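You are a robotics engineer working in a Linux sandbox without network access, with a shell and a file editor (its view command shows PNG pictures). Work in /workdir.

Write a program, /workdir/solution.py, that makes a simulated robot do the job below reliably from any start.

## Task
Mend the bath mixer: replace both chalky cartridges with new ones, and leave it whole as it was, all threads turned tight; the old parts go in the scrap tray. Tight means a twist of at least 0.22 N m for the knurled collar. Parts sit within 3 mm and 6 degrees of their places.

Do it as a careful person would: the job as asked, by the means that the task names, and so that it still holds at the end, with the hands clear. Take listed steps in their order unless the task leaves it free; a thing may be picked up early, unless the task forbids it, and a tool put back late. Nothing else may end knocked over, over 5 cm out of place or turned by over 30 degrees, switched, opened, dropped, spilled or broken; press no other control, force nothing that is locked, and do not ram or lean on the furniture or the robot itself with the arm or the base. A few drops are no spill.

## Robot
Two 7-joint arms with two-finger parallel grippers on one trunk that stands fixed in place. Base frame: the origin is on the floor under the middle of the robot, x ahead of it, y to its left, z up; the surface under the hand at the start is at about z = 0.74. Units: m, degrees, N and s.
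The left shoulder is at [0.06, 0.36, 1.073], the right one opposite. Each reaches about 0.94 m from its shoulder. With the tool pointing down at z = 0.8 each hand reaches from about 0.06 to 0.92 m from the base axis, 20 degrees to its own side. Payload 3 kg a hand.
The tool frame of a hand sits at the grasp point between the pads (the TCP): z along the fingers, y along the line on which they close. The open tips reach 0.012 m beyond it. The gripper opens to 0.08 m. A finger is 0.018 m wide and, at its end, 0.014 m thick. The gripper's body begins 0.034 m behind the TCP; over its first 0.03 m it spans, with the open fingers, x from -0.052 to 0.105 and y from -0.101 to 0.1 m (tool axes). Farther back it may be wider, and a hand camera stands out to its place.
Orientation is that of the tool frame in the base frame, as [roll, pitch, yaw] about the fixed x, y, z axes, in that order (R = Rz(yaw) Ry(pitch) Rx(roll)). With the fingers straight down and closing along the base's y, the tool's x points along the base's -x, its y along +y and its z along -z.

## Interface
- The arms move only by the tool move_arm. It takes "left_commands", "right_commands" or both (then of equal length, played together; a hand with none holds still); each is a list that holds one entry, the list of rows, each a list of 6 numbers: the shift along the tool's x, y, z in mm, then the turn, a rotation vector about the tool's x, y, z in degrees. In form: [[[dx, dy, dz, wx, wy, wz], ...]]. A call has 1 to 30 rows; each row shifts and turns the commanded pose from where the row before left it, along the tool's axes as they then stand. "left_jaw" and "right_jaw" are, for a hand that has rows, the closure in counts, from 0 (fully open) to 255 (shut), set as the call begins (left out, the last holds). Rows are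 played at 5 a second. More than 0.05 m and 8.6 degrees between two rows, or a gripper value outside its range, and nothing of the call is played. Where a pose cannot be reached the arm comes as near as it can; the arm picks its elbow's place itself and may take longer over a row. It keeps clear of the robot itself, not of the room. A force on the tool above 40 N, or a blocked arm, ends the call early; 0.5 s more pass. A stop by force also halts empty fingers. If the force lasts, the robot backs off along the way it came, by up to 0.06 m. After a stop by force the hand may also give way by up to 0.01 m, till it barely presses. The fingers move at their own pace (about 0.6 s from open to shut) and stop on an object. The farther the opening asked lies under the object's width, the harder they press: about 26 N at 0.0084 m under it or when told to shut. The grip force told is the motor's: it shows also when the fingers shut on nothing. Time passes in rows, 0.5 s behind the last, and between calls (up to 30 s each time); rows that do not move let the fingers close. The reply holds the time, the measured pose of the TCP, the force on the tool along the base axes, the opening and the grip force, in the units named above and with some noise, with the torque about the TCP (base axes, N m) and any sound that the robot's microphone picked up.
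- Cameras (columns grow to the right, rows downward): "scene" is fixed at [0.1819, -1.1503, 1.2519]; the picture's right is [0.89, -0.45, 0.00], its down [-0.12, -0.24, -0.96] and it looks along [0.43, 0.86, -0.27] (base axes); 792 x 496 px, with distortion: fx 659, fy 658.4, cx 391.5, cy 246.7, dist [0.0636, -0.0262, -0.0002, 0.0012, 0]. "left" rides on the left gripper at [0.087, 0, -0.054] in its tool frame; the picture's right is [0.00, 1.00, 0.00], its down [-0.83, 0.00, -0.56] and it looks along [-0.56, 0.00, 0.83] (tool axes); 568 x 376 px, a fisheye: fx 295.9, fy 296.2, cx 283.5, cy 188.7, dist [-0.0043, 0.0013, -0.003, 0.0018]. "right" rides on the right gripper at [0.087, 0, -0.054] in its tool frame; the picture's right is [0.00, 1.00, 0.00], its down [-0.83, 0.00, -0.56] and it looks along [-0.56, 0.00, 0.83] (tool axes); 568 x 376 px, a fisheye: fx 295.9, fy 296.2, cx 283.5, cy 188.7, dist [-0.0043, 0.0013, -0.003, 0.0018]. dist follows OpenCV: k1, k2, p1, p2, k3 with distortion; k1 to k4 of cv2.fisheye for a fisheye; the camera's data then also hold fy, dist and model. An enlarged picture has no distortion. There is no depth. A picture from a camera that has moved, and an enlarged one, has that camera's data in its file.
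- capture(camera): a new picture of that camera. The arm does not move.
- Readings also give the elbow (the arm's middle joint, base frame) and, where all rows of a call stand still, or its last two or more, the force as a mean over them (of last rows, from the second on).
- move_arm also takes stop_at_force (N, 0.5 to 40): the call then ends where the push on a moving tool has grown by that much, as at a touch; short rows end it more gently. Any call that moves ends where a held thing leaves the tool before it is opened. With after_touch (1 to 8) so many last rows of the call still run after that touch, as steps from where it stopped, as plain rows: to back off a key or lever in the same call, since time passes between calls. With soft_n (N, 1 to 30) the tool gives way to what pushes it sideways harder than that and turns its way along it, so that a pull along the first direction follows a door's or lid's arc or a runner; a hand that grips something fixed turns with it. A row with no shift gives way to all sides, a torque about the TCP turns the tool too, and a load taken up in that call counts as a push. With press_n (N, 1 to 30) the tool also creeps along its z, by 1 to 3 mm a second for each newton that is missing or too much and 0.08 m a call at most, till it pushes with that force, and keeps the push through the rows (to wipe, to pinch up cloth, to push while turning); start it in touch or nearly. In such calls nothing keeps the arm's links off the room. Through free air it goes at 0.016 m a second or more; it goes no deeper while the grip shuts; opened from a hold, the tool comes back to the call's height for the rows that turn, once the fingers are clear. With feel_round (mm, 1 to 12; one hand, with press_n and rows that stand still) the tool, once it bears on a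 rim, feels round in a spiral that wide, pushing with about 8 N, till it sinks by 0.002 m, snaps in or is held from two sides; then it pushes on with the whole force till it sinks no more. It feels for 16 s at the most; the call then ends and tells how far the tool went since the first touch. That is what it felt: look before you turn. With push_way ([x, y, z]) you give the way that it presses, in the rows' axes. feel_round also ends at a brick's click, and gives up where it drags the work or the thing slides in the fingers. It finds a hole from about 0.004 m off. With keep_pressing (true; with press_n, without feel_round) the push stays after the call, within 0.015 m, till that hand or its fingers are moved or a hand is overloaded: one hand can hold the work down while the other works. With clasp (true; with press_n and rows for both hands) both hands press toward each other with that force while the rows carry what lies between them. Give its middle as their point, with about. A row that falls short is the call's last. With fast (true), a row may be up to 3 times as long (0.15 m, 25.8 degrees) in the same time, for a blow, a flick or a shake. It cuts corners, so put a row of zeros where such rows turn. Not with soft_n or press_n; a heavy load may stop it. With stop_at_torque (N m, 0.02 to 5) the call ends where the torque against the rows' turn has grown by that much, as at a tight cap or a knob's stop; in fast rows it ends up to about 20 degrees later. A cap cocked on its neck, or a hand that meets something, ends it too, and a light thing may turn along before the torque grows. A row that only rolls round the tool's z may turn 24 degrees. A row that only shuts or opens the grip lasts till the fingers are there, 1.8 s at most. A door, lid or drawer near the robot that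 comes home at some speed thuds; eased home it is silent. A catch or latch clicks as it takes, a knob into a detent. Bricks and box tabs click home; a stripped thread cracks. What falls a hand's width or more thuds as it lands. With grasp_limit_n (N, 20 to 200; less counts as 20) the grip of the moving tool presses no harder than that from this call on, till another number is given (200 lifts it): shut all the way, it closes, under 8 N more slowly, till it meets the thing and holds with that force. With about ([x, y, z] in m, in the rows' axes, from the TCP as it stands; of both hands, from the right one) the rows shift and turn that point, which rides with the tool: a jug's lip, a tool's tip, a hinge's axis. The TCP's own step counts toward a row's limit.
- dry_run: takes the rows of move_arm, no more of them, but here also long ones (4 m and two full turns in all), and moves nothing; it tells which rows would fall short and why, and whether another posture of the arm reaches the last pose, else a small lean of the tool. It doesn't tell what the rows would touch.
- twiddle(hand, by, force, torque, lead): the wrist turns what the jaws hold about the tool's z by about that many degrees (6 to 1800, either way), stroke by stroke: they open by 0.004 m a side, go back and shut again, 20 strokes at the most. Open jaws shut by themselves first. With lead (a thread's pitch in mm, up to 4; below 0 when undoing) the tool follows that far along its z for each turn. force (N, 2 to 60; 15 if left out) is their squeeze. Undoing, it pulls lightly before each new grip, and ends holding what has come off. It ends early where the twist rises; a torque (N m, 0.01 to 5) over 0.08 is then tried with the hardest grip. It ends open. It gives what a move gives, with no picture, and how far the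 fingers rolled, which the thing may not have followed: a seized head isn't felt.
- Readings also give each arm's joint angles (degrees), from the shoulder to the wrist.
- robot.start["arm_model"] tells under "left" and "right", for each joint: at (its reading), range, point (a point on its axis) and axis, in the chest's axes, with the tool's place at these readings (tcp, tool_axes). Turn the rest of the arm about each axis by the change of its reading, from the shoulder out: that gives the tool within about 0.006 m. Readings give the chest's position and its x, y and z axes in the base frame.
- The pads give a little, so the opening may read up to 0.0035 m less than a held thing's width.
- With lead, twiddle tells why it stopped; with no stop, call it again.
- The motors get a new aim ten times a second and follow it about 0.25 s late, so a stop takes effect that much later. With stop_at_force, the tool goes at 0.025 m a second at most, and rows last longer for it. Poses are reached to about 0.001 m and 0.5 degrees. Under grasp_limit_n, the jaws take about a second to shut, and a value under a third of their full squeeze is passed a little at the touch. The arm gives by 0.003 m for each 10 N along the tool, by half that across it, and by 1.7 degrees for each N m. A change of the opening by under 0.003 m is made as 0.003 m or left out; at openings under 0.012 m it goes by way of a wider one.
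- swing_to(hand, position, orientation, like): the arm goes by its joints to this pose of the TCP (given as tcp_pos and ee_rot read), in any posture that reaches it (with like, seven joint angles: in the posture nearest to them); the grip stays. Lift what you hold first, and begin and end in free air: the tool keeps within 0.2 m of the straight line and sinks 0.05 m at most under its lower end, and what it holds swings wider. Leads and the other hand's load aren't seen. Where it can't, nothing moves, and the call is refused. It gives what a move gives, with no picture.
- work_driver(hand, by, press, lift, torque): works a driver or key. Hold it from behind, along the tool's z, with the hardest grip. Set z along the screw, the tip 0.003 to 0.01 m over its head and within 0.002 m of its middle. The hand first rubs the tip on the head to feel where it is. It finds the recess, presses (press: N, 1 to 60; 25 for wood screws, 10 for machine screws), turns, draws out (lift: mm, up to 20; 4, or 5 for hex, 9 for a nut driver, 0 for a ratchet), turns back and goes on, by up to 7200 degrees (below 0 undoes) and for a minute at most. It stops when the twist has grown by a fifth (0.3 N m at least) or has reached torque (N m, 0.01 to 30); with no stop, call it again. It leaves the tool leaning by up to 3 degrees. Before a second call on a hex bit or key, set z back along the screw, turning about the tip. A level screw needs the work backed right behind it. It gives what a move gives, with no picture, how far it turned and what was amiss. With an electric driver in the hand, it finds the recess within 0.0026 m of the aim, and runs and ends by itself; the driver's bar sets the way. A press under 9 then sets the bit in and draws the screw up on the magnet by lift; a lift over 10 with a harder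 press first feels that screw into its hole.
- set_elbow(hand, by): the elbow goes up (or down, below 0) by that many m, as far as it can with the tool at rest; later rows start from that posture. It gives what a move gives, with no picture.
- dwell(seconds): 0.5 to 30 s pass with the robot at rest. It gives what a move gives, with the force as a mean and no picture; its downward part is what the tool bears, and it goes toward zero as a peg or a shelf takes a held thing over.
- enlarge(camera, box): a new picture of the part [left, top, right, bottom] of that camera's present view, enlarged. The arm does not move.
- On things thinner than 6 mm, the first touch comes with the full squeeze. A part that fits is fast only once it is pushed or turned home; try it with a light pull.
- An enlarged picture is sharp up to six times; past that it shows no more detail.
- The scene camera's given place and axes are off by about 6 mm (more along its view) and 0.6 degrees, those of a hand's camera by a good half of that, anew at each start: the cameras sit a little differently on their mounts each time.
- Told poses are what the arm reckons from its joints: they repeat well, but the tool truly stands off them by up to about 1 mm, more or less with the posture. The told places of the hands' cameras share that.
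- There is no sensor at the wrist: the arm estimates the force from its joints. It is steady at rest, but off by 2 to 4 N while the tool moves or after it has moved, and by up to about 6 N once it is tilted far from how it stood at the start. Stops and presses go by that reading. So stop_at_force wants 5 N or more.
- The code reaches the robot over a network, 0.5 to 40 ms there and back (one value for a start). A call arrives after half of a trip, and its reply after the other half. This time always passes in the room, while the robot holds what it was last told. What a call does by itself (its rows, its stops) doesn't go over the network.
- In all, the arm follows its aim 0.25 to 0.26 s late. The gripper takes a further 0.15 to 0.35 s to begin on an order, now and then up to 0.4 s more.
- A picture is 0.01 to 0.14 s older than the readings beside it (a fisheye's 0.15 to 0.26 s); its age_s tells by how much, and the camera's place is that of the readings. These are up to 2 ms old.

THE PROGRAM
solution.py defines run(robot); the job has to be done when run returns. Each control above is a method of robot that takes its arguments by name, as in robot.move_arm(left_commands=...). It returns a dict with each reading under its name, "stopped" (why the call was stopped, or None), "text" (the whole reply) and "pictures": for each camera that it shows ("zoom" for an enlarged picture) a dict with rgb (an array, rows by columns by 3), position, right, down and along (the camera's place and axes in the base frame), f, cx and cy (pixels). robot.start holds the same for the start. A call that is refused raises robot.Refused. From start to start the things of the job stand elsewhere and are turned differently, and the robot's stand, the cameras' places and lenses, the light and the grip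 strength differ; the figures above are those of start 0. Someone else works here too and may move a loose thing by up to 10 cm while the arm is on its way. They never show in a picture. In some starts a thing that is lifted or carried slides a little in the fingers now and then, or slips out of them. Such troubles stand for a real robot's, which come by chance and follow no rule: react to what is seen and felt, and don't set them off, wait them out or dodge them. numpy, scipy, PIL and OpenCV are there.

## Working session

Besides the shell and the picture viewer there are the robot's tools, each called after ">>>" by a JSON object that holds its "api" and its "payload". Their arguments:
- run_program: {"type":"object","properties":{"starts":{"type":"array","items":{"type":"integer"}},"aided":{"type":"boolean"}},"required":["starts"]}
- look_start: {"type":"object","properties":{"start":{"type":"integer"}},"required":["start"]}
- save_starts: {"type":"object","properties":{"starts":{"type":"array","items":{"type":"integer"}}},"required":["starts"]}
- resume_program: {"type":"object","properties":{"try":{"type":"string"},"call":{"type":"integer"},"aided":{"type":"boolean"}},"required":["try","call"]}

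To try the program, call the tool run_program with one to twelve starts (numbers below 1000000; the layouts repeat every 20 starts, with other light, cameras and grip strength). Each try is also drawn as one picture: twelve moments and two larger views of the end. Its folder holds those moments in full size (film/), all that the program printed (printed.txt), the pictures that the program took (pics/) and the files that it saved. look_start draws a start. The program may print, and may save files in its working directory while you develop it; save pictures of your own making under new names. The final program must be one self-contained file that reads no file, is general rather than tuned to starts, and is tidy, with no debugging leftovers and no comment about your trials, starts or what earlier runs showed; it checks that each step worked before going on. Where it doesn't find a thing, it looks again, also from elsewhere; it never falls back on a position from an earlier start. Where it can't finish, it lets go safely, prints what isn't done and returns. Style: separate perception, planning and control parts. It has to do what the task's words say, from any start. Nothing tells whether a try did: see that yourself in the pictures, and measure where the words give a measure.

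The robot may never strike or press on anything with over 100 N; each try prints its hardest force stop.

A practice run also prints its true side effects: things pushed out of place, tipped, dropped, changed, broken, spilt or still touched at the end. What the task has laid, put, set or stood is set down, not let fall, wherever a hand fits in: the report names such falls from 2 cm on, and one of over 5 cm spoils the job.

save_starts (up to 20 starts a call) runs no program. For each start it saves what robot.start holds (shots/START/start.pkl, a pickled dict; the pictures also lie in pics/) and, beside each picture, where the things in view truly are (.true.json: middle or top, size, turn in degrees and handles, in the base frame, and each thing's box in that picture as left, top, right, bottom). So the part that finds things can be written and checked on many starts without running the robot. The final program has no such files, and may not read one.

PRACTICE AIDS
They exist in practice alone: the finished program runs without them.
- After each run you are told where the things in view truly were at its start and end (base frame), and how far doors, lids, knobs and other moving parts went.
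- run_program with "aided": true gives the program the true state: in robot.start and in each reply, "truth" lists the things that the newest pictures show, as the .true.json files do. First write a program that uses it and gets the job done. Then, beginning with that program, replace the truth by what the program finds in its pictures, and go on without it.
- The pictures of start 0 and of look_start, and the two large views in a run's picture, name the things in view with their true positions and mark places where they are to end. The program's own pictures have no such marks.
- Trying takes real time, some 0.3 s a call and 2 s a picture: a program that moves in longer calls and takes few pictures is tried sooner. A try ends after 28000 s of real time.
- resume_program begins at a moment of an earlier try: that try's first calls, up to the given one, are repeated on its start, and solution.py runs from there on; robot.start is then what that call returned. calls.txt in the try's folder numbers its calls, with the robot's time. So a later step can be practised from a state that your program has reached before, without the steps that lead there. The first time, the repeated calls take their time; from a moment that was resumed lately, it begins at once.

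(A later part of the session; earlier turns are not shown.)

```bash
cd /workdir && sed -n 300,560p src/60_job.py; cat dev/debug.py; cat exp/drops.py; cat dev/mkresume.sh; cat build.sh; cat dev/oddposes.py; cat dev/off.py
```

```text
                    self.survey_spot(hand, part, place, goal.holder)
                    self.stand(hand, part, place, goal.holder)
                return True
        return False

    def hand_over(self, giver, part, taker):
        """Lets the other hand take the part by its top; tells whether the two found a way to."""
        grip = part.local
        meetings = itertools.islice(self.planner.meetings(giver, part, grip, giver.width, taker), 12)
        tool, hold = next(((tool, hold) for tool, hold in meetings
                           if self.can_follow(giver, [lifted(giver.place, 0.06), tool, backed(tool, 0.1)])
                           and taker.can_follow([backed(hold.tool, 0.12), hold.tool])), (None, None))
        if hold is None:
            return False
        self.travel(giver, tool)
        self.confirm_grip(giver, part)
        if angle_between(grip[:3, 2], part.local[:3, 2]) > 4 or np.linalg.norm((grip - part.local)[:3, 3]) > 3 * MM:
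            raise Trouble(f"the {part.name} has slid in the fingers")
        point = UP * hold.grasp.height
        hold.tool = shifted(hold.tool, apply(part.place, point) - apply(tool @ grip, point))
        try:
            self.go(taker, lifted(backed(hold.tool, 0.12), 0.05), backed(hold.tool, 0.12), opening=hold.opening)
            self.go(taker, backed(hold.tool, 0.05), step=0.015)
            self.close_on(hold, part)
            giver.set_jaws(giver.width + SPARE_OPENING)
            part.note(part.place, taker)
        finally:
            empty = self.other(part.holder)
            empty.move(backed(empty.place, 0.1), step=0.012)
        return True

    def survey_spot(self, hand, part, place, tray):
        """Carries the part over its spot, and looks whether that is still free, and still in the tray."""
        tool = place @ inverse(part.local)
        self.travel(hand, lifted(tool, CARRY_HEIGHT))
        self.confirm_grip(hand, part)
        self.sight.take_stock(hand)
        if tray is not None and not tray.lost and not self.sight.check(hand, tray):
            self.world.lose(tray)
        crowding = self.planner.crowding(hand, tool, hand.width + SPARE_OPENING, self.planner.relief())
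        if crowding == np.inf or not self.planner.has_room(part, place, tray):
            raise Trouble(f"the spot for the {part.name} is no longer fit")

    def carry(self, hand, part, place):
        """Moves the held part, by a short straight way, to that pose."""
        self.go(hand, place @ inverse(part.local), step=0.01)

    def stand(self, hand, part, place, tray):
        """Sets the part down on the table or in the tray."""
        for _ in range(3):
            self.carry(hand, part, lifted(place, 4 * MM))
            hand.push(lambda: 3.5, 10 * MM)
            self.confirm_grip(hand, part)
            offset = (part.place - place)[:3, 3]
            if angle_between(part.place[:3, 2], place[:3, 2]) < 5 and offset[2] < 3 * MM:
                return self.release(hand, part, shifted(place, offset * [1, 1, 0]), tray)
            self.go(hand, lifted(hand.place, 0.015), step=0.005)
        raise Trouble(f"the {part.name} does not come to stand")

    def lay_down(self, hand, part):
        """Sets the part down by feel on the open table, if possible the way up that it was taken."""
        goal = self.free_spots(part, [hand], upright=False)
        places = itertools.islice(self.planner.puts(hand, part, part.local, hand.width, goal), 8)
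        tool = next((tool for tool in (place @ inverse(part.local) for place in places)
                     if self.can_follow(hand, [lifted(hand.place, 0.03), lifted(tool, 0.06), tool])),
                    tool_pose(goal.places[0][:3, 3] + UP * 0.02))
        self.travel(hand, lifted(tool, 0.04))
        hand.touch_down(0.05)
        self.release(hand, part, part.place, None)

    def fit_on(self, hand, part, place, tap):
        """Slides the part onto its tap and pushes it down."""
        kind, seated, top = part.kind, inverse(tap.place) @ place, self.world.top(tap) - tap.place[2, 3]

        def at(height):
            return lifted(tap.place @ seated, height - kind.rest)

        def height():
            return part.place[2, 3] - tap.place[2, 3]

        def miss():
            return (tap.place[:3, 3] - part.place[:3, 3]) * [1, 1, 0]

        def force():
            return kind.push if height() < kind.entry - 4 * MM else min(kind.push, 15)

        self.travel(hand, at(top + 0.015) @ inverse(part.local))
        for attempt in range(3):
            self.confirm_grip(hand, part, tap)
            self.carry(hand, part, at(top + 0.006))
            if top > kind.entry:
                self.carry(hand, part, at(kind.entry + 0.006))
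            self.confirm_grip(hand, part, tap)
            if part.tilt > 1:
                self.carry(hand, part, at(kind.entry + 0.006))
            hand.align(miss, 0.4 * MM)
            hand.push(force, height() - kind.rest + 5 * MM, miss)
            if attempt and height() > kind.entry - 4 * MM:
                hand.feel_round()
                hand.push(force, height() - kind.rest + 5 * MM, miss)
            self.feel_for_part(hand)
            if height() < kind.rest + 3 * MM:
                return self.release(hand, part, at(kind.rest), tap)
            self.draw_off(hand, part, tap)
        raise Trouble(f"the {part.name} does not go onto the {tap.name}")

    def release(self, hand, part, place, holder):
        """Lets go of the part at that pose, draws back, and looks whether it stays there."""
        hand.set_jaws(hand.width + SPARE_OPENING)
        part.note(place, holder)
        self.planner.tried.clear()
        self.go(hand, lifted(hand.place, 0.03), step=0.01)
        self.go(hand, lifted(hand.place, LOOK_HEIGHT - 0.03), opening=max(hand.width, LOOK_OPENING))
        if not self.sight.check(hand, part):
            self.world.lose(part)
            raise Trouble(f"the {part.name} is not where it was put")

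    def advance(self, part, goal):
        """Takes the part, unless a hand has it, and gets it as far toward the goal as that hand can."""
        square = True
        if part.holder not in self.hands:
            hold = self.plan(part, goal)
            if hold.drag is not None:
                return self.drag(hold, part)
            self.pick(hold, part)
            square = hold.grasp is not None
        hand = part.holder
        self.feel_for_part(hand)
        stages = self.stages(part, hand, goal) if square and self.sight.check_grip(hand, part) else ()
        if not any((self.hand_over if stage in self.hands else self.put)(hand, part, stage) for stage in stages):
            self.lay_down(hand, part)

    def bring(self, part, find_goal, arrived):
        """Moves the part to the goal that find_goal gives, starting afresh where something goes wrong."""
        for _ in range(ATTEMPTS):
            if part.lost:
                self.find_again(part)
            if arrived():
                return
            self.seek([self.world.tray], self.world.tray.middle)
            try:
                self.advance(part, find_goal())
            except Trouble as trouble:
                print(f"Trying again, as {trouble}.")
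        if part.lost or not arrived():
            raise Trouble(f"the {part.name} did not get to its place")

    # ---- The steps ----

    def park(self, part, tap):
        hand = self.nearest_hands(tap.middle)[0]
        near = tap.middle + [-0.2, 0.08 * np.sign(hand.reach.shoulder[1]), 0]
        self.bring(part, lambda: self.planner.on_table(part, near, [hand]), lambda: part.holder is None)

    def scrap(self, part):
        self.bring(part, lambda: self.planner.in_tray(part), lambda: part.holder is self.world.tray)

    def mount(self, part, tap):
        self.bring(part, lambda: self.planner.on_tap(part, tap), lambda: tap.bears(part, part.kind.rest + 2 * MM))

    def tighten(self, tap):
        """Screws the collar down until it bears a good deal more than the twist that is asked for, and stays put."""
        hand, collar = self.nearest_hands(tap.middle)[0], tap.collar
        hold = next(self.planner.holds(hand, collar), None)
        if hold is None:
            raise Trouble(f"the {hand.side} hand has no room at the {collar.name}")
        self.approach(hold, collar)
        self.close_on(hold, collar)
        wrenched = False
        for _ in range(10):
            reply = hand.twiddle(by=360, force=30, lead=PITCH, torque=1.4 * TIGHT)
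            resists = "rose" in reply["text"]
            tap.tight = resists and wrenched and abs(reply["fingers rolled"]) < 15
            if tap.tight:
                break
            self.regrip(hand, tap)
            wrenched = resists and tap.bears(collar)
            if wrenched:
                hand.wrench()
        self.release(hand, collar, collar.place, tap)
        if not tap.tight:
            raise Trouble(f"the {collar.name} does not get tight")

    def survey(self):
        """Finds the mixer, the new cartridges and the tray, and measures the taps."""
        world = self.world
        self.seek([*world.taps, *world.spares, world.tray])
        owners = [self.nearest_hands(tap.middle)[0] for tap in world.taps]
        for hand, tap in zip(owners, world.taps):
            if self.measure_tap(hand, tap, doubt=30) < 3:
                raise Trouble(f"the {tap.name} does not show well")
        for hand in set(self.hands) - set(owners):
            self.measure_tap(hand, min(world.taps, key=lambda tap: level_distance(tap.middle, hand.reach.shoulder)), 1)
        hot, cold = (tap.place[:3, 3] for tap in world.taps)
        world.mixer = pose([*(hot + cold)[:2] / 2, world.table], turn("z", heading(hot - cold) - 90))
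        for tap, spare in zip(world.taps, sorted(world.spares, key=lambda spare: -spare.middle[1])):
            tap.new = spare

    def mend(self):
        """Does, in their order, those steps that are still to do."""
        taps = self.world.taps
        for tap in taps[::-1]:
            if tap.handle.holder is tap and not tap.tight:
                self.park(tap.handle, tap)
        for tap in taps:
            if tap.collar.holder is tap and not tap.bears(tap.new):
                self.park(tap.collar, tap)
        for tap in taps[::-1]:
            self.scrap(tap.old)
        for tap in sorted(taps, key=lambda tap: -tap.new.middle[0]):
            self.mount(tap.new, tap)
        for tap in taps[::-1]:
            self.mount(tap.collar, tap)
            if not tap.tight:
                self.tighten(tap)
        for tap in taps:
            self.mount(tap.handle, tap)

    def inspect(self):
        """Looks once more at the taps and into the tray."""
        world = self.world
        for tap in world.taps[::-1]:
            unseen = [part for part in (tap.handle, tap.collar) if part.holder is tap]
            hand = self.nearest_hands(tap.middle)[0]
            for _ in itertools.islice(self.tap_views(hand, tap), 3):
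                unseen = [part for part in unseen if not self.sight.check_on_tap(hand, part, tap)]
                if not unseen:
                    break
            for part in unseen:
                world.lose(part)
        self.look_at(world.tray.middle, 0, [0.34])

    def let_go(self, hand):
        """Sets down what the hand holds, and takes the hand away."""
        for part in self.world.held_by(hand):
            with contextlib.suppress(Trouble, self.robot.Refused):
                self.lay_down(hand, part)
        for part in self.world.held_by(hand):
            hand.touch_down(hand.place[2, 3] - self.world.table)
            hand.set_jaws(FULL_OPENING)
            self.world.lose(part)
        self.retire(hand)


def run(robot):
    job = Job(robot)
    for _ in range(ROUNDS):
        try:
            if any(tap.new is None for tap in job.world.taps):
                job.survey()
            job.mend()
            job.inspect()
        except (Trouble, robot.Refused) as trouble:
            print(f"Taking stock, as {trouble}.")
        if not any(job.world.faults()):
            break
    for hand in job.hands:
        job.let_go(hand)
    print("\n".join(job.world.faults()) or "The mixer is mended.")


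# ---------------- development add-on ----------------
import time as _time, os as _os, pickle as _pickle
np.set_printoptions(precision=4, suppress=True, linewidth=170)
_T0=_time.time(); _state={'n':0,'t':0,'truth':[],'calls':0,'k':0}
_print=print
def _log(*a):
    with open('log.txt','a') as f: _print(f"[{_state['calls']} t{_state['t']:.0f}]",*a,file=f)
def print(*a):
    _log('PRINT',*a)
    if not a[0].startswith('Trying'): _print(a[0][:160])
class _Robot:
    def __init__(s,r): s._r=r; s.start=r.start; s.Refused=r.Refused
    def __getattr__(s,name):
        f=getattr(s._r,name)
        def call(**kw):
            rep=f(**kw); _state['calls']+=1; _state['t']=rep.get('t',_state['t'])
            if rep.get('truth'): _state['truth']=rep['truth']
            extra=[l.replace('the force on the tool changed by as much as was asked; the commanded pose now lies on the row\'s line, as far along as the tool got','force') for l in rep['text'].split('\n') if not l.startswith(("left_","right_","chest","t:","stops so far")) and "joints allow" not in l]
            if name in('move_arm','twiddle'):
                side=kw.get('hand') or ('left' if 'left_commands' in kw else 'right')
                opts={k:v for k,v in kw.items() if not k.endswith('commands') and k not in('push_way','hand')}
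                if rep['stopped'] or extra or name=='twiddle' or set(opts)-{side+'_jaw'} or _VERBOSE:
                    _log('  ',name,side,opts,'p',rep[side+'_tcp_pos'],rep[side+'_ee_rot'],'F',rep[side+'_ft_force'],'T',rep[side+'_wrist_torque'],'w',rep[side+'_gripper_width'],'g',rep[side+'_gripper_force'],'STOP' if rep['stopped'] else '',extra)
            if name=='dry_run' and 'short' in rep['text']: _log('   dry',rep['text'][:150])
            return rep
        return call
_VERBOSE=False
_fit=fit
def fit(view,solids,guesses,reach,doubt,blockers=(),pivot=None):
    t=_time.process_time(); s=_fit(view,solids,guesses,reach,doubt,blockers,pivot)
    import sys; who=sys._getframe(1); thing=who.f_locals.get('thing') or who.f_locals.get('part') or who.f_locals.get('tap')
    g=min(guesses,key=lambda g:np.abs(g-s.place).sum()); _state['k']+=1
    mid=s.place[:3,3] if thing is None else apply(s.place,UP*thing.kind.height/2)
    tr=[x for x in _state['truth'] if 'centre' in x and np.linalg.norm(np.array(x['centre'])-mid)<0.012] if thing is not None and thing.kind is not PILLARS else []
    err=min([(mid-np.array(x['centre']))*1000 for x in tr],key=np.linalg.norm).round(1) if tr else ''
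    _log(f"  fit{_state['k']}",who.f_code.co_name,getattr(thing,'name',''),f"sup {s.support:.2f}",s.place[:3,3],f"tilt {angle_between(s.place[:3,2],UP):.1f} yaw {heading(s.place[:3,0]):.0f} moved",((s.place[:3,3]-g[:3,3])*1000).round(1),'err',err,f"{_time.process_time()-t:.1f}s")
    im=view.rgb.copy(); o=Outline(view,Body(solids,s.place),blockers,spacing=5)
    for u in o.pixels: cv2.circle(im,(int(round(u[0]*16)),int(round(u[1]*16))),10,(0,255,0) if s.good else (255,0,0),-1,cv2.LINE_AA,4)
    cv2.putText(im,f"{_state['k']} {who.f_code.co_name} {getattr(thing,'name','')} {s.support:.2f}",(3,14),0,0.5,(255,0,255),1,cv2.LINE_AA)
    cv2.imwrite(f"fit{_state['k']:03d}.jpg",im[...,::-1],[cv2.IMWRITE_JPEG_QUALITY,85])
    return s
def _trace(cls,name,after=None):
    f=getattr(cls,name)
    def g(self,*a,**k):
        names=[getattr(x,'name',None) or getattr(x,'side',None) for x in a]
        _log(name,[n for n in names if n]); r=f(self,*a,**k)
        if after: after(self,a,r)
        return r
    setattr(cls,name,g)
def _yl(hand,tool):
    y,l=hand.reach.split(tool); return f"{hand.side} {tool[:3,3]} yaw {y:.0f} lean {np.linalg.norm(l):.0f}"
_trace(Job,'plan',lambda s,a,r:_log('   ->',_yl(r.hand,r.tool),r.grasp and r.grasp.height,round(r.opening,3),r.drag))
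for _n in ('measure_tap','pick','stand','fit_on','tighten','release','find_again','inspect','regrip','hand_over','lay_down','drag'): _trace(Job,_n)
_trace(Sight,'take_stock',lambda s,a,r:_log('   lost',[t.name for t in s.world.things if t.lost],'strays',[b.place[:2,3] for b in s.world.strays],'leaflet',s.world.leaflet is not None))
_trace(Camera,'calibrate',lambda s,a,r:_log('   mount',s.mount[:3,3]*1000,Rotation.from_matrix(s.mount[:3,:3]).as_rotvec(degrees=True),'tap',r,'res',[((apply(v.told@s.mount@inverse(v.place)@p,UP*0.09)-UP*0.09-r)*1000).round(1).tolist() for v,p in a[0]]))
def _save(job):
    w=job.world; idx=lambda t: None if t is None else t.side if isinstance(t,Hand) else w.things.index(t)
    d={'things':[(t.local,t.lost,t.rested,idx(t.holder)) for t in w.things],'taps':[(t.handle_turn,t.tight,idx(t.new)) for t in w.taps],
       'mixer':w.mixer,'leaflet':w.leaflet,'cams':[(h.camera.mount,h.camera.table_tone) for h in job.hands],
       'start':{k:({s:{a:(np.zeros((*b.shape[:2],0),np.uint8) if a=='rgb' else b) for a,b in p.items()} for s,p in v.items()} if k=='pictures' else v) for k,v in job.robot.start.items() if k!='truth'}}
    _pickle.dump(d,open(f"state{_state['calls']:04d}.pkl",'wb'))
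def _saving(name):
    f=getattr(Job,name)
    def g(self,*a): _save(self); return f(self,*a)
    setattr(Job,name,g)
for _n in ('advance','find_again','tighten'): _saving(_n)
_run=run
def run(robot):
    _run(_Robot(robot)); _log('end cpu',_time.process_time(),'real',_time.time()-_T0,'rss',__import__('resource').getrusage(0).ru_maxrss/1024)

# forced drops, to practise the recovery
_rng=np.random.default_rng(); _drop={'at':None,'p':0.45}
_close=Job.close_on
def _close_on(self,hold,part):
    _close(self,hold,part); _drop['job']=self
    _drop['at']=_rng.uniform(0.03,0.4) if _rng.random()<_drop['p']/(1+3*_drop.get(part,0)) else None
Job.close_on=_close_on
_play=Hand.play
def _p(self,rows,opening=None,**o):
    job=_drop.get('job')
    if job and _drop['at'] is not None and job.world.held_by(self) and opening is None and not o:
        d=np.cumsum([np.linalg.norm(r[:3])*MM for r in rows])
        if d[-1]>_drop['at'] and d[-1]>0.015:
            k=int(np.searchsorted(d,_drop['at'])); _drop['at']=None
            if k: _play(self,rows[:k])
            part=job.world.held_by(self)[0]; _log('DROP',part.name,part.place[:3,3]); _drop[part]=_drop.get(part,0)+1
            _play(self,rows[k:k+1],self.width+0.006); self.set_jaws(0.0)
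            return 'dropped'
        _drop['at']=max(0,_drop['at']-d[-1])
    return _play(self,rows,opening,**o)
Hand.play=_p
def _tighten(self,tap): tap.tight=True
Job.tighten=_tighten
Tap.bears.__defaults__=(None,)
_bears=Tap.bears
Tap.bears=lambda s,part,highest=None: _bears(s,part,highest or (part.kind.rest+2*MM if part else None))
#!/bin/bash
# usage: mkresume.sh RUN CALL [extra.py]
cd /workdir
python3 -c "print('\\n_PK='+repr(open('runs/$1/state%04d.pkl'%$2,'rb').read()))" > tmp/pk.py
cat src/*.py dev/debug.py tmp/pk.py dev/resume.py $3 > solution.py
python3 -c "import runpy;runpy.run_path('solution.py')" && echo ok
#!/bin/bash
cd /workdir
if [ "$1" = dev ]; then cat src/*.py dev/debug.py $2 > solution.py; else cat src/*.py > solution.py; fi
python3 -c "import runpy;runpy.run_path('solution.py')" && wc -l solution.py
import sys,time,re,pickle; sys.path.insert(0,'/workdir/dev')
from off import *
import off
def cases():
    out=[]
    for run in sorted(os.listdir('/workdir/runs')):
        if run[:3] not in('026','029','034'): continue
        try: off._index(run)
        except Exception as e: continue
        seen=[]
        for l in open(f'/workdir/runs/{run}/log.txt'):
            m=re.search(r'^\[(\d+) .*fit(\d+) (recognise|check) (.*?) sup ([\d.]+) \[(.*?)\] tilt ([\d.]+) yaw (\S+)',l)
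            if not m: continue
            p=np.array(m[6].split(),float); tilt=float(m[7]); sup=float(m[5])
            odd=run=='034_start46' and np.linalg.norm(p[:2]-[0.408,0.158])<0.008 and 50<tilt<65
            if odd or sup>=0.58 and 10<tilt<110 and p[2]<0.765:
                if sum(np.linalg.norm(p-q)<0.01 for q in seen)<(9 if odd else 1): out.append((run,int(m[1]),m[4],p,tilt,sup)); seen.append(p)
    return out
def setup(c):
    run,call,name,p,tilt,sup=c
    job=load(run,call); h,v=stage(job,'right',run,call)
    things=[t for t in job.world.parts if t.name==name]
    thing=min(things,key=lambda t:(not t.lost,np.linalg.norm(t.middle-p)))
    for t in job.world.parts:
        if isinstance(t.holder,S.Hand) or t is not thing and t.holder not in job.world.taps and np.linalg.norm(t.middle-p)<0.03: t.lost=True
    thing.lost=True
    spot=v.on_level(np.array([v.size/2]),0.755)[0]
    return job,h,v,thing,spot
if __name__=='__main__':
    for c in cases(): print(c)
"""offline replay helpers: job=load(run,call) gives a job restored from the nearest earlier state; pictures come from pics/."""
import json,pickle,glob,runpy,os,numpy as np,cv2,types,sys
src=''.join(open(f).read() for f in sorted(glob.glob('/workdir/src/*.py')))
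S=types.ModuleType('S'); sys.modules['S']=S; exec(compile(src,'S','exec'),S.__dict__)
np.set_printoptions(precision=4,suppress=True,linewidth=170)
import functools
@functools.cache
def _index(run):
    calls=[int(l.split()[0]) for l in open(f'/workdir/runs/{run}/calls.txt') if l.split()[-1] in('capture','enlarge')]
    fs=sorted((f for f in glob.glob(f'/workdir/runs/{run}/pics/*.json') if 'true' not in f and not os.path.basename(f).startswith('000')),key=lambda f:int(os.path.basename(f).split('_')[0]))
    assert len(fs)==len(calls),(len(fs),len(calls))
    return dict(zip(calls,fs))
def pic(run,call):
    f=_index(run)[call]; d=json.load(open(f)); d['rgb']=cv2.imread(f[:-4]+'png')[...,::-1].copy(); return d
class R:
    class Refused(Exception): pass
def load(run,call):
    fs=[f for f in sorted(glob.glob(f'/workdir/runs/{run}/state*.pkl')) if int(f[-8:-4])<=call]
    d=pickle.load(open(fs[-1],'rb')); r=R(); r.start=d['start']; job=S.Job(r); w=job.world
    for h,(m,t) in zip(job.hands,d['cams']): h.camera.mount,h.camera.table_tone=m,t
    get=lambda i: None if i is None else job.hands[i=='right'] if isinstance(i,str) else w.things[i]
    for t,(l,lost,rs,i) in zip(w.things,d['things']): t.local,t.lost,t.rested,t.holder=l,lost,rs,get(i)
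    for t,(a,b,i) in zip(w.taps,d['taps']): t.handle_turn,t.tight,t.new=a,b,get(i)
    w.mixer,w.leaflet=d['mixer'],d['leaflet']
    return job
def stage(job,side,run,call,wide=None,width=0.08):
    """puts the hand where it was for that zoom picture (needs the wide picture's call for the pose), and makes close() return it"""
    h=job.hands[side=='right']; v=S.View(pic(run,call),h.camera.mount)
    cam=S.View(pic(run,wide)).told if wide else None
    if cam is not None: h.place=cam@S.inverse(h.camera.in_tool)
    else: h.place=S.pose([0,0,3])
    h.width=width; h.camera.close=lambda *a: v
    return h,v
def draw(view,body,blockers,name):
    im=view.rgb.copy(); o=S.Outline(view,body,blockers,spacing=5)
    for u in o.pixels: cv2.circle(im,(int(round(u[0]*16)),int(round(u[1]*16))),10,(0,255,0),-1,cv2.LINE_AA,4)
    cv2.imwrite(name,im[...,::-1])
```

```bash
cd /workdir && cat dev/resume.py dev/log.sh; cat /tmp/ed.py; grep -n "DROP\|PRINT\|check_on_tap" runs/034_start43/log.txt | cut -c1-200 | sed -n 1,90p
```

```text
_init=Job.__init__
def _restore(self,robot):
    d=_pickle.loads(_PK); now=robot.start; robot.start=d['start']; _init(self,robot); w=self.world
    for h,(m,t) in zip(self.hands,d['cams']): h.camera.mount,h.camera.table_tone=m,t; h.read(robot.dwell(seconds=0.5))
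    get=lambda i: None if i is None else self.hands[i=='right'] if isinstance(i,str) else w.things[i]
    for t,(l,lost,r,i) in zip(w.things,d['things']): t.local,t.lost,t.rested,t.holder=l,lost,r,get(i)
    for t,(a,b,i) in zip(w.taps,d['taps']): t.handle_turn,t.tight,t.new=a,b,get(i)
    w.mixer,w.leaflet=d['mixer'],d['leaflet']
Job.__init__=_restore
#!/bin/bash
# usage: log.sh run from to
cut -c1-${4:-250} /workdir/runs/$1/log.txt | grep -v "fit_tap\|calibrate\|  mount\|   dry\|take_stock" | awk -v a=${2:-0} -v b=${3:-99999} '{n=substr($1,2)+0; if(n>=a&&n<=b) print}'
def sub(path, old, new, count=1):
    s=open(path).read()
    assert s.count(old)>=1, (path, old)
    open(path,'w').write(s.replace(old,new,count))
def between(path, a, b, new):
    s=open(path).read()
    i=s.index(a); j=s.index(b,i) if b else len(s)
    open(path,'w').write(s[:i]+new+s[j:])
20:[24 t25]   fit11 check_on_tap hot handle sup 0.66 [0.6808 0.0452 0.8462] tilt 0.2 yaw -0 moved [ 0.1 -0.  -0. ] err [ 0.8  0.2 -0.3] 0.9s
25:[29 t32]   fit14 check_on_tap hot handle sup 0.65 [0.6805 0.0454 0.8462] tilt 0.1 yaw 0 moved [-0.  -0.   0.1] err [ 0.5  0.4 -0.3] 1.0s
30:[34 t39]   fit17 check_on_tap hot handle sup 0.66 [0.6803 0.0453 0.8459] tilt 0.1 yaw -0 moved [-0.2 -0.  -0. ] err [ 0.4  0.3 -0.6] 0.9s
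35:[39 t45]   fit20 check_on_tap hot handle sup 0.63 [0.6807 0.0453 0.8459] tilt 0.2 yaw -0 moved [ 0.  -0.   0.1] err [ 0.7  0.3 -0.6] 1.1s
40:[44 t54]   fit23 check_on_tap hot handle sup 0.65 [0.6805 0.0448 0.8456] tilt 0.1 yaw -0 moved [ 0.  -0.3 -0.1] err [ 0.6 -0.1 -0.9] 0.8s
52:[59 t78]   fit28 check_on_tap cold handle sup 0.64 [ 0.6805 -0.1051  0.8462] tilt 0.3 yaw -0 moved [ 0.1 -0.  -0. ] err [ 0.6 -0.1 -0.3] 1.0s
57:[64 t86]   fit31 check_on_tap cold handle sup 0.68 [ 0.6807 -0.1053  0.8463] tilt 0.3 yaw -0 moved [ 0.1 -0.1 -0. ] err [ 0.8 -0.2 -0.2] 1.0s
62:[69 t93]   fit34 check_on_tap cold handle sup 0.66 [ 0.6804 -0.1048  0.8457] tilt 0.3 yaw -0 moved [-0.2  0.2 -0.2] err [ 0.4  0.2 -0.8] 0.9s
67:[74 t99]   fit37 check_on_tap cold handle sup 0.65 [ 0.6808 -0.1051  0.8465] tilt 0.3 yaw -0 moved [-0.2  0.3  0.2] err [ 0.8 -0.2  0. ] 1.1s
72:[79 t108]   fit40 check_on_tap cold handle sup 0.66 [ 0.6811 -0.1046  0.8461] tilt 0.4 yaw -0 moved [0.  0.2 0.1] err [ 1.2  0.3 -0.4] 0.7s
77:[83 t114]   fit42 check_on_tap cold handle sup 0.66 [ 0.6812 -0.1051  0.8453] tilt 0.3 yaw -0 moved [ 0.2  0.1 -0. ] err [ 1.3 -0.1 -1.2] 0.9s
91:[112 t160]   fit48 check_on_tap hot handle sup 0.61 [0.6807 0.0451 0.8459] tilt 0.1 yaw -0 moved [ 0.1  0.  -0.2] err [ 0.7  0.1 -0.6] 1.0s
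105:[142 t202]   fit54 check_on_tap hot collar sup 0.70 [0.6803 0.0459 0.8118] tilt 0.7 yaw -0 moved [-0.1  0.4  0.3] err [0.3 0.8 0.3] 0.6s
110:[149 t250]   fit56 check_on_tap hot collar sup 0.68 [0.6804 0.0454 0.8143] tilt 0.2 yaw -0 moved [-0.2  0.4  2.1] err [0.4 0.4 0.8] 0.5s
114:[158 t297]   fit58 check_on_tap hot collar sup 0.70 [0.6802 0.0453 0.8163] tilt 0.1 yaw -0 moved [-0.2  0.5  2.1] err [0.2 0.3 0.8] 0.5s
118:[163 t341]   fit60 check_on_tap hot collar sup 0.73 [0.6804 0.0454 0.8184] tilt 0.2 yaw -0 moved [-0.2  0.5  2. ] err [0.4 0.4 0.9] 0.5s
122:[171 t389]   fit62 check_on_tap hot collar sup 0.72 [0.6803 0.0455 0.8182] tilt 0.4 yaw -0 moved [-0.1  0.4 -0. ] err [0.3 0.4 0.7] 0.5s
135:[198 t432]   fit68 check_on_tap cold collar sup 0.73 [ 0.6808 -0.1052  0.8118] tilt 0.7 yaw -0 moved [-0.2 -0.3  0.3] err [ 0.8 -0.1  0.3] 0.7s
140:[205 t468]   fit70 check_on_tap cold collar sup 0.75 [ 0.6804 -0.1048  0.8143] tilt 0.4 yaw -0 moved [0.6 0.1 2.2] err [0.3 0.2 0.8] 0.5s
144:[210 t507]   fit72 check_on_tap cold collar sup 0.77 [ 0.6804 -0.1052  0.8166] tilt 0.4 yaw -0 moved [0.4 0.1 1.9] err [ 0.4 -0.1  1.1] 0.5s
148:[216 t548]   fit74 check_on_tap cold collar sup 0.78 [ 0.6805 -0.1049  0.8184] tilt 0.4 yaw -0 moved [0.3 0.  1.9] err [0.5 0.1 0.9] 0.5s
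152:[230 t581] DROP cold collar [ 0.6816 -0.106   0.8769]
154:[232 t587] PRINT Trying again, as the cold collar slipped out.
157:[240 t599]   fit78 check_on_tap cold collar sup 0.16 [ 0.6806 -0.1054  0.821 ] tilt 0.4 yaw -0 moved [-0.   0.  -6.8] err [ 0.6 -0.4 -1.5] 0.5s
158:[240 t599]   fit79 check_on_tap cold collar sup 0.51 [ 0.6826 -0.1102  0.8032] tilt 44.7 yaw 7 moved [  2.   -4.8 -24.6] err  1.9s
163:[244 t605]   fit81 check_on_tap cold collar sup 0.48 [ 0.6806 -0.106   0.791 ] tilt 0.1 yaw 7 moved [  0.1   0.1 -12.3] err  0.5s
164:[244 t605]   fit82 check_on_tap cold collar sup 0.70 [ 0.6779 -0.1009  0.7937] tilt 0.6 yaw 7 moved [-2.6  5.2 -9.5] err  2.1s
170:[252 t632]   fit84 check_on_tap cold collar sup 0.24 [ 0.6805 -0.1062  0.7903] tilt 0.8 yaw 7 moved [-0.  -0.1 -3.4] err  0.5s
171:[252 t632]   fit85 check_on_tap cold collar sup 0.55 [ 0.6769 -0.1058  0.7918] tilt 0.8 yaw 7 moved [-3.6  0.3 -1.9] err  1.9s
177:[261 t664]   fit87 check_on_tap cold collar sup 0.57 [ 0.6804 -0.1064  0.7918] tilt 1.6 yaw 7 moved [-0.2 -0.3  0. ] err  0.5s
184:[270 t689]   fit89 check_on_tap cold collar sup 0.46 [ 0.6811 -0.1051  0.7917] tilt 0.6 yaw 7 moved [ 0.   0.  -0.5] err  0.5s
185:[270 t689]   fit90 check_on_tap cold collar sup 0.53 [ 0.6801 -0.1063  0.7939] tilt 5.8 yaw 7 moved [-1.  -1.2  1.6] err  2.0s
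190:[279 t708]   fit92 check_on_tap cold collar sup 0.46 [ 0.6813 -0.1052  0.7918] tilt 0.1 yaw 7 moved [ 0.1  0.  -2.1] err  0.5s
191:[279 t708]   fit93 check_on_tap cold collar sup 0.64 [ 0.6782 -0.108   0.7939] tilt 0.7 yaw 7 moved [-3.  -2.8 -0. ] err  2.0s
196:[288 t727]   fit95 check_on_tap cold collar sup 0.46 [ 0.6813 -0.1056  0.7919] tilt 0.4 yaw 7 moved [ 0.2  0.  -2.2] err  0.5s
197:[288 t727]   fit96 check_on_tap cold collar sup 0.41 [ 0.6766 -0.1099  0.7949] tilt 3.1 yaw 7 moved [-4.6 -4.3  0.9] err  2.0s
202:[297 t746]   fit98 check_on_tap cold collar sup 0.47 [ 0.6815 -0.1051  0.7916] tilt 0.2 yaw 7 moved [ 0. -0.  0.] err  0.5s
203:[297 t746]   fit99 check_on_tap cold collar sup 0.38 [ 0.6812 -0.1064  0.7938] tilt 19.6 yaw 6 moved [-0.3 -1.4  2.2] err  2.0s
208:[306 t765]   fit101 check_on_tap cold collar sup 0.44 [ 0.6815 -0.1051  0.7918] tilt 0.3 yaw 7 moved [-0.  -0.1  0. ] err  0.5s
209:[306 t765]   fit102 check_on_tap cold collar sup 0.35 [ 0.6803 -0.1069  0.7942] tilt 18.4 yaw 6 moved [-1.2 -1.9  2.4] err  2.1s
215:[315 t786]   fit104 check_on_tap cold collar sup 0.45 [ 0.6818 -0.1052  0.7917] tilt 0.3 yaw 7 moved [ 0.1 -0.1  0.1] err  0.5s
216:[315 t786]   fit105 check_on_tap cold collar sup 0.43 [ 0.6813 -0.1061  0.7927] tilt 7.1 yaw 7 moved [-0.3 -1.1  1.1] err  2.0s
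222:[324 t807]   fit107 check_on_tap cold collar sup 0.44 [ 0.6813 -0.1051  0.7917] tilt 0.2 yaw 7 moved [ 0.1 -0.2  0.1] err  0.5s
223:[324 t807]   fit108 check_on_tap cold collar sup 0.25 [ 0.6867 -0.1048  0.7975] tilt 29.7 yaw 8 moved [5.5 0.2 5.9] err  1.9s
228:[333 t826]   fit110 check_on_tap cold collar sup 0.00 [ 0.6816 -0.1052  0.7894] tilt 0.0 yaw 7 moved [ 0.   0.  -2.2] err  0.5s
229:[333 t826]   fit111 check_on_tap cold collar sup 0.35 [ 0.6803 -0.1068  0.7935] tilt 14.5 yaw 6 moved [-1.3 -1.6  1.8] err  1.9s
232:[340 t837] PRINT Trying again, as the cold collar does not come off.
237:[345 t843]   fit113 check_on_tap cold collar sup 0.00 [ 0.6811 -0.1052  0.7881] tilt 0.0 yaw 7 moved [ 0.  0. -3.] err  0.6s
238:[345 t843]   fit114 check_on_tap cold collar sup 0.48 [ 0.6815 -0.1076  0.7942] tilt 4.8 yaw 7 moved [ 0.5 -2.5  3.1] err  2.3s
240:[347 t851] PRINT Trying again, as the right hand met something.
245:[352 t859]   fit116 check_on_tap cold collar sup 0.52 [ 0.6811 -0.1048  0.791 ] tilt 2.2 yaw 7 moved [ 0.1  0.3 -3.2] err  0.6s
246:[352 t859]   fit117 check_on_tap cold collar sup 0.78 [ 0.6794 -0.102   0.7954] tilt 0.1 yaw 7 moved [-1.7  3.2  1.2] err  2.3s
248:[354 t867] PRINT Trying again, as the right hand met something.
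253:[359 t875]   fit119 check_on_tap cold collar sup 0.00 [ 0.6814 -0.1051  0.788 ] tilt 0.0 yaw 7 moved [ 0.   0.  -7.5] err  0.6s
254:[359 t875]   fit120 check_on_tap cold collar sup 0.49 [ 0.6802 -0.1072  0.7958] tilt 6.1 yaw 7 moved [-1.2 -2.2  0.3] err  2.4s
256:[361 t883] PRINT Trying again, as the right hand met something.
261:[366 t889]   fit122 check_on_tap cold collar sup 0.49 [ 0.6808 -0.1049  0.7917] tilt 0.7 yaw 7 moved [ 0.1  0.  -4.1] err  0.6s
262:[366 t889]   fit123 check_on_tap cold collar sup 0.53 [ 0.6804 -0.1063  0.7943] tilt 5.4 yaw 7 moved [-0.3 -1.4 -1.5] err  2.3s
264:[368 t897] PRINT Trying again, as the right hand met something.
269:[373 t902]   fit125 check_on_tap cold collar sup 0.00 [ 0.6813 -0.1053  0.789 ] tilt 0.0 yaw 7 moved [ 0.  0. -3.] err  0.5s
270:[373 t902]   fit126 check_on_tap cold collar sup 0.48 [ 0.6808 -0.1077  0.7954] tilt 5.8 yaw 6 moved [-0.5 -2.4  3.4] err  2.2s
272:[375 t910] PRINT Trying again, as the right hand met something.
277:[380 t918]   fit128 check_on_tap cold collar sup 0.00 [ 0.6813 -0.1053  0.7827] tilt 0.0 yaw 6 moved [  0.    0.  -12.8] err  0.6s
278:[380 t918]   fit129 check_on_tap cold collar sup 0.44 [ 0.679  -0.1035  0.7947] tilt 4.7 yaw 7 moved [-2.3  1.8 -0.7] err  2.3s
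279:[380 t918] PRINT Trying again, as the cold collar has gone.
282:[388 t930]   fit131 check_on_tap cold collar sup 0.17 [ 0.6809 -0.1054  0.82  ] tilt 0.4 yaw -0 moved [ 0.1 -0.  -9. ] err [ 0.9 -0.4 -2.5] 0.4s
283:[388 t930]   fit132 check_on_tap cold collar sup 0.53 [ 0.6824 -0.1095  0.8032] tilt 40.8 yaw 7 moved [  1.6  -4.1 -25.8] err  2.0s
288:[392 t942]   fit134 check_on_tap cold collar sup 0.42 [ 0.6809 -0.1055  0.794 ] tilt 1.2 yaw 7 moved [ 0.  -0.1 -9.2] err  0.7s
289:[392 t942]   fit135 check_on_tap cold collar sup 0.08 [ 0.682  -0.1071  0.7867] tilt 16.3 yaw 7 moved [  1.2  -1.8 -16.4] err  3.1s
290:[392 t942] PRINT Trying again, as the cold collar has gone.
293:[400 t958]   fit137 check_on_tap cold collar sup 0.17 [ 0.6813 -0.1054  0.8187] tilt 0.3 yaw -0 moved [  0.1  -0.1 -10. ] err [ 1.3 -0.4 -3.8] 0.5s
294:[400 t958]   fit138 check_on_tap cold collar sup 0.54 [ 0.6827 -0.1093  0.8028] tilt 40.7 yaw 7 moved [  1.4  -4.  -25.9] err  2.1s
299:[404 t965]   fit140 check_on_tap cold collar sup 0.26 [ 0.681  -0.1054  0.7914] tilt 0.4 yaw 7 moved [ -0.2  -0.1 -11.3] err  0.5s
300:[404 t965]   fit141 check_on_tap cold collar sup 0.52 [ 0.6784 -0.1019  0.7936] tilt 4.0 yaw 7 moved [-2.9  3.4 -9.2] err  2.1s
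302:[408 t977] PRINT Trying again, as the fingers missed the cold collar.
303:[408 t977] PRINT Taking stock, as the cold collar did not get to its place.
308:[413 t985]   fit143 check_on_tap cold collar sup 0.00 [ 0.6813 -0.1052  0.7882] tilt 0.0 yaw 7 moved [ 0.   0.  -4.5] err  0.5s
309:[413 t985]   fit144 check_on_tap cold collar sup 0.49 [ 0.6801 -0.1073  0.7956] tilt 5.9 yaw 7 moved [-1.2 -2.1  2.9] err  2.3s
311:[415 t993] PRINT Trying again, as the right hand met something.
316:[420 t1001]   fit146 check_on_tap cold collar sup 0.46 [ 0.6805 -0.1055  0.7925] tilt 1.2 yaw 7 moved [-0.   0.1 -3.4] err  0.6s
317:[420 t1001]   fit147 check_on_tap cold collar sup 0.54 [ 0.68   -0.1034  0.7956] tilt 6.2 yaw 7 moved [-0.5  2.1 -0.3] err  2.3s
319:[422 t1009] PRINT Trying again, as the right hand met something.
324:[427 t1019]   fit149 check_on_tap cold collar sup 0.51 [ 0.6808 -0.1053  0.791 ] tilt 0.1 yaw 7 moved [-0.  -0.1 -4.3] err  0.7s
325:[427 t1019]   fit150 check_on_tap cold collar sup 0.53 [ 0.6817 -0.1064  0.7955] tilt 7.5 yaw 7 moved [ 0.9 -1.2  0.2] err  2.4s
327:[429 t1027] PRINT Trying again, as the right hand met something.
332:[434 t1032]   fit152 check_on_tap cold collar sup 0.00 [ 0.6811 -0.1048  0.788 ] tilt 0.0 yaw 7 moved [ 0.  0. -3.] err  0.6s
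333:[434 t1032]   fit153 check_on_tap cold collar sup 0.47 [ 0.6814 -0.1074  0.7944] tilt 4.8 yaw 7 moved [ 0.3 -2.5  3.4] err  2.3s
335:[436 t1040] PRINT Trying again, as the right hand met something.
340:[441 t1048]   fit155 check_on_tap cold collar sup 0.00 [ 0.6811 -0.1048  0.7839] tilt 0.0 yaw 7 moved [  0.    0.  -10.5] err  0.6s
341:[441 t1048]   fit156 check_on_tap cold collar sup 0.50 [ 0.6791 -0.1045  0.7947] tilt 6.9 yaw 7 moved [-1.9  0.3  0.3] err  2.5s
```

```bash
cd /workdir && dev/log.sh 034_start43 244 300 420; grep -h "twiddle" runs/033_start37/log.txt | cut -c1-520 | awk 'NR%3==1' | head -12; grep -h "twiddle" runs/03[123]_*/log.txt | grep -c STOP
```

```text
[244 t605]   fit81 check_on_tap cold collar sup 0.48 [ 0.6806 -0.106   0.791 ] tilt 0.1 yaw 7 moved [  0.1   0.1 -12.3] err  0.5s
[244 t605]   fit82 check_on_tap cold collar sup 0.70 [ 0.6779 -0.1009  0.7937] tilt 0.6 yaw 7 moved [-2.6  5.2 -9.5] err  2.1s
[246 t614]    move_arm right {'stop_at_force': 9} p [0.6754, -0.0961, 0.8123] [179.6, 29.7, 118.4] F [-1.4, -0.3, 1.1] T [0.29, -0.11, 0.0] w 0.0638 g 0.1  []
[249 t629]    twiddle right {'by': -360, 'force': 40, 'lead': -2.0, 'torque': 1.5} p [0.6761, -0.098, 0.8167] [-177.3, 29.6, 128.1] F [-0.5, 0.3, 1.1] T [0.14, -0.02, -0.21] w 0.0635 g 0.1 STOP ['fingers rolled: -5.0', 'strokes: 2', 'stopped: the twist at the wrist rose to the torque asked for']
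[249 t629] regrip ['right', 'cold tap']
[251 t632]    move_arm right {} p [0.6914, -0.1005, 0.8267] [-155.2, 21.9, 177.6] F [-1.0, -0.1, 1.6] T [0.28, -0.16, -0.01] w 0.0635 g 0.1 STOP ['stopped in row 5 (right hand): the force on the tool passed its limit at 56 N (the readings are from after the stop); the commanded pose is now the measured one']
[252 t632]   fit84 check_on_tap cold collar sup 0.24 [ 0.6805 -0.1062  0.7903] tilt 0.8 yaw 7 moved [-0.  -0.1 -3.4] err  0.5s
[252 t632]   fit85 check_on_tap cold collar sup 0.55 [ 0.6769 -0.1058  0.7918] tilt 0.8 yaw 7 moved [-3.6  0.3 -1.9] err  1.9s
[254 t638]    move_arm right {} p [0.6881, -0.1009, 0.8255] [-157.9, 24.8, 174.9] F [-1.4, 0.3, 0.9] T [0.34, -0.28, -0.22] w 0.0664 g 0.6 STOP ['stopped in row 2 (right hand): the force on the tool passed its limit at 51 N (the readings are from after the stop); the commanded pose is now the measured one']
[257 t641]    move_arm right {} p [0.686, -0.1025, 0.8254] [-159.0, 27.1, 173.2] F [-2.7, 1.8, 0.8] T [0.02, -0.43, -0.05] w 0.0664 g 0.3 STOP ['stopped in row 2 (right hand): the force on the tool passed its limit at 48 N (the readings are from after the stop); the commanded pose is now the measured one']
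[259 t662]    twiddle right {'by': -360, 'force': 40, 'lead': -2.0, 'torque': 1.5} p [0.702, -0.0944, 0.8386] [-147.7, 1.2, -137.5] F [-1.4, 1.2, 1.7] T [0.03, -0.13, 0.07] w 0.0 g 16.1 STOP ['fingers rolled: -25.0', 'strokes: 1', 'stopped: the grip shut on nothing']
[259 t662] regrip ['right', 'cold tap']
[261 t664]   fit87 check_on_tap cold collar sup 0.57 [ 0.6804 -0.1064  0.7918] tilt 1.6 yaw 7 moved [-0.2 -0.3  0. ] err  0.5s
[262 t667]    move_arm right {} p [0.6924, -0.0965, 0.8386] [-149.0, 5.3, -138.9] F [-1.3, 0.2, 0.7] T [0.16, -0.17, -0.04] w 0.0644 g 0.0 STOP ['stopped in row 5 (right hand): the force on the tool passed its limit at 48 N (the readings are from after the stop); the commanded pose is now the measured one']
[264 t670]    move_arm right {} p [0.6892, -0.0976, 0.8357] [-150.1, 8.5, -139.6] F [-0.6, 0.3, 3.7] T [0.35, -0.1, 0.03] w 0.0597 g 0.1 STOP ['stopped in row 3 (right hand): the force on the tool passed its limit at 51 N (the readings are from after the stop); the commanded pose is now the measured one']
[267 t673]    move_arm right {'right_jaw': 255} p [0.6846, -0.0956, 0.8321] [-151.8, 10.1, -139.8] F [-1.8, -0.4, 4.9] T [0.27, 0.16, 0.04] w 0.0441 g 0.3 STOP ['stopped in row 1 (right hand): the force on the tool passed its limit at 60 N (the readings are from after the stop); the commanded pose is now the measured one']
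[268 t687]    twiddle right {'by': -360, 'force': 40, 'lead': -2.0, 'torque': 1.5} p [0.689, -0.0831, 0.8299] [-152.4, -3.6, -115.0] F [-0.7, 1.6, 1.8] T [0.15, -0.02, -0.08] w 0.0449 g 0.0 STOP ['stopped: the force on the tool passed its limit at 40 N (the readings are from after the stop); the commanded pose is now the measured one', 'fingers rolled: -21.0', 'strokes: 1']
[268 t687] regrip ['right', 'cold tap']
[270 t689]   fit89 check_on_tap cold collar sup 0.46 [ 0.6811 -0.1051  0.7917] tilt 0.6 yaw 7 moved [ 0.   0.  -0.5] err  0.5s
[270 t689]   fit90 check_on_tap cold collar sup 0.53 [ 0.6801 -0.1063  0.7939] tilt 5.8 yaw 7 moved [-1.  -1.2  1.6] err  2.0s
[273 t696]    move_arm right {} p [0.68, -0.1023, 0.8258] [-151.4, -3.7, -114.6] F [-2.9, -0.8, 3.9] T [0.13, -0.26, -0.25] w 0.0638 g 0.1 STOP ['stopped in row 2 (right hand): the force on the tool passed its limit at 45 N (the readings are from after the stop); the commanded pose is now the measured one']
[277 t706]    twiddle right {'by': -360, 'force': 40, 'lead': -2.0, 'torque': 1.5} p [0.6745, -0.0988, 0.8228] [-152.0, -4.2, -114.3] F [-3.3, -0.3, 1.6] T [0.13, -0.32, -0.15] w 0.0423 g 31.2 STOP ['fingers rolled: 0.0', 'strokes: 0', 'stopped: the jaws are shut, and hold nothing']
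[277 t706] regrip ['right', 'cold tap']
[279 t708]   fit92 check_on_tap cold collar sup 0.46 [ 0.6813 -0.1052  0.7918] tilt 0.1 yaw 7 moved [ 0.1  0.  -2.1] err  0.5s
[279 t708]   fit93 check_on_tap cold collar sup 0.64 [ 0.6782 -0.108   0.7939] tilt 0.7 yaw 7 moved [-3.  -2.8 -0. ] err  2.0s
[283 t716]    move_arm right {} p [0.6794, -0.1016, 0.8239] [-149.8, -4.0, -113.7] F [-1.3, 1.6, 2.8] T [-0.21, -0.03, -0.06] w 0.0644 g 0.0 STOP ['stopped in row 2 (right hand): the force on the tool passed its limit at 46 N (the readings are from after the stop); the commanded pose is now the measured one']
[286 t725]    twiddle right {'by': -360, 'force': 40, 'lead': -2.0, 'torque': 1.5} p [0.6744, -0.099, 0.8218] [-150.2, -4.4, -113.4] F [-0.3, 2.4, 1.2] T [-0.05, -0.13, -0.13] w 0.0438 g 31.1 STOP ['fingers rolled: 0.0', 'strokes: 0', 'stopped: the jaws are shut, and hold nothing']
[286 t725] regrip ['right', 'cold tap']
[288 t727]   fit95 check_on_tap cold collar sup 0.46 [ 0.6813 -0.1056  0.7919] tilt 0.4 yaw 7 moved [ 0.2  0.  -2.2] err  0.5s
[288 t727]   fit96 check_on_tap cold collar sup 0.41 [ 0.6766 -0.1099  0.7949] tilt 3.1 yaw 7 moved [-4.6 -4.3  0.9] err  2.0s
[291 t734]    move_arm right {} p [0.68, -0.0994, 0.8222] [-147.7, -4.1, -113.1] F [-6.2, 1.1, 3.8] T [0.0, -0.28, -0.07] w 0.0638 g 0.0 STOP ['stopped in row 2 (right hand): the force on the tool passed its limit at 45 N (the readings are from after the stop); the commanded pose is now the measured one']
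[295 t744]    twiddle right {'by': -360, 'force': 40, 'lead': -2.0, 'torque': 1.5} p [0.6751, -0.0972, 0.8209] [-148.7, -4.1, -112.3] F [-2.0, 2.1, 0.4] T [0.38, -0.21, 0.06] w 0.0447 g 30.8 STOP ['fingers rolled: 0.0', 'strokes: 0', 'stopped: the jaws are shut, and hold nothing']
[295 t744] regrip ['right', 'cold tap']
[297 t746]   fit98 check_on_tap cold collar sup 0.47 [ 0.6815 -0.1051  0.7916] tilt 0.2 yaw 7 moved [ 0. -0.  0.] err  0.5s
[297 t746]   fit99 check_on_tap cold collar sup 0.38 [ 0.6812 -0.1064  0.7938] tilt 19.6 yaw 6 moved [-0.3 -1.4  2.2] err  2.0s
[300 t753]    move_arm right {} p [0.6803, -0.0994, 0.8222] [-146.9, -3.8, -111.9] F [-4.5, 0.6, 5.5] T [0.06, -0.09, 0.09] w 0.0638 g 0.1 STOP ['stopped in row 2 (right hand): the force on the tool passed its limit at 44 N (the readings are from after the stop); the commanded pose is now the measured one']
[143 t239]    twiddle left {'by': -360, 'force': 40, 'lead': -2.0, 'torque': 1.5} p [0.6798, 0.0954, 0.8346] [179.8, -0.8, 120.5] F [1.5, -1.6, -0.8] T [0.12, 0.21, 0.0] w 0.0602 g 0.2  ['fingers rolled: -360.0', 'strokes: 4']
[157 t354]    twiddle left {'by': -360, 'force': 40, 'lead': -2.0, 'torque': 1.5} p [0.6797, 0.0954, 0.8449] [-179.7, 0.7, -78.7] F [1.7, -2.3, 0.1] T [0.32, 0.17, 0.01] w 0.0393 g 43.1 STOP ['fingers rolled: -340.0', 'strokes: 3', 'stopped: it has come off its thread and is still held']
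[204 t512]    twiddle right {'by': -360, 'force': 40, 'lead': -2.0, 'torque': 1.5} p [0.6798, -0.0551, 0.8383] [179.2, 0.0, 15.9] F [-1.0, 1.2, -1.0] T [-0.08, -0.15, -0.12] w 0.0583 g 0.2  ['fingers rolled: -360.0', 'strokes: 3']
[458 t936]    twiddle right {'by': 360, 'force': 30, 'lead': 2.0, 'torque': 0.308} p [0.6802, -0.0548, 0.8354] [179.1, 0.2, -120.4] F [-1.7, 0.7, 0.2] T [-0.15, -0.16, -0.01] w 0.0583 g 0.0  ['fingers rolled: 360.0', 'strokes: 4']
[472 t1033]    twiddle right {'by': 360, 'force': 30, 'lead': 2.0, 'torque': 0.308} p [0.6796, -0.0554, 0.8331] [-180.0, 0.5, -125.6] F [-0.4, -0.3, 0.2] T [0.06, -0.2, -0.08] w 0.0606 g 0.1 STOP ['fingers rolled: 12.0', 'strokes: 2', 'stopped: the twist at the wrist rose to the torque asked for']
[549 t1215]    twiddle left {'by': 360, 'force': 30, 'lead': 2.0, 'torque': 0.308} p [0.6804, 0.095, 0.8331] [-179.5, 0.1, -0.2] F [1.3, -2.9, 0.4] T [0.25, 0.09, -0.12] w 0.0602 g 0.1  ['fingers rolled: 360.0', 'strokes: 3']
134
```

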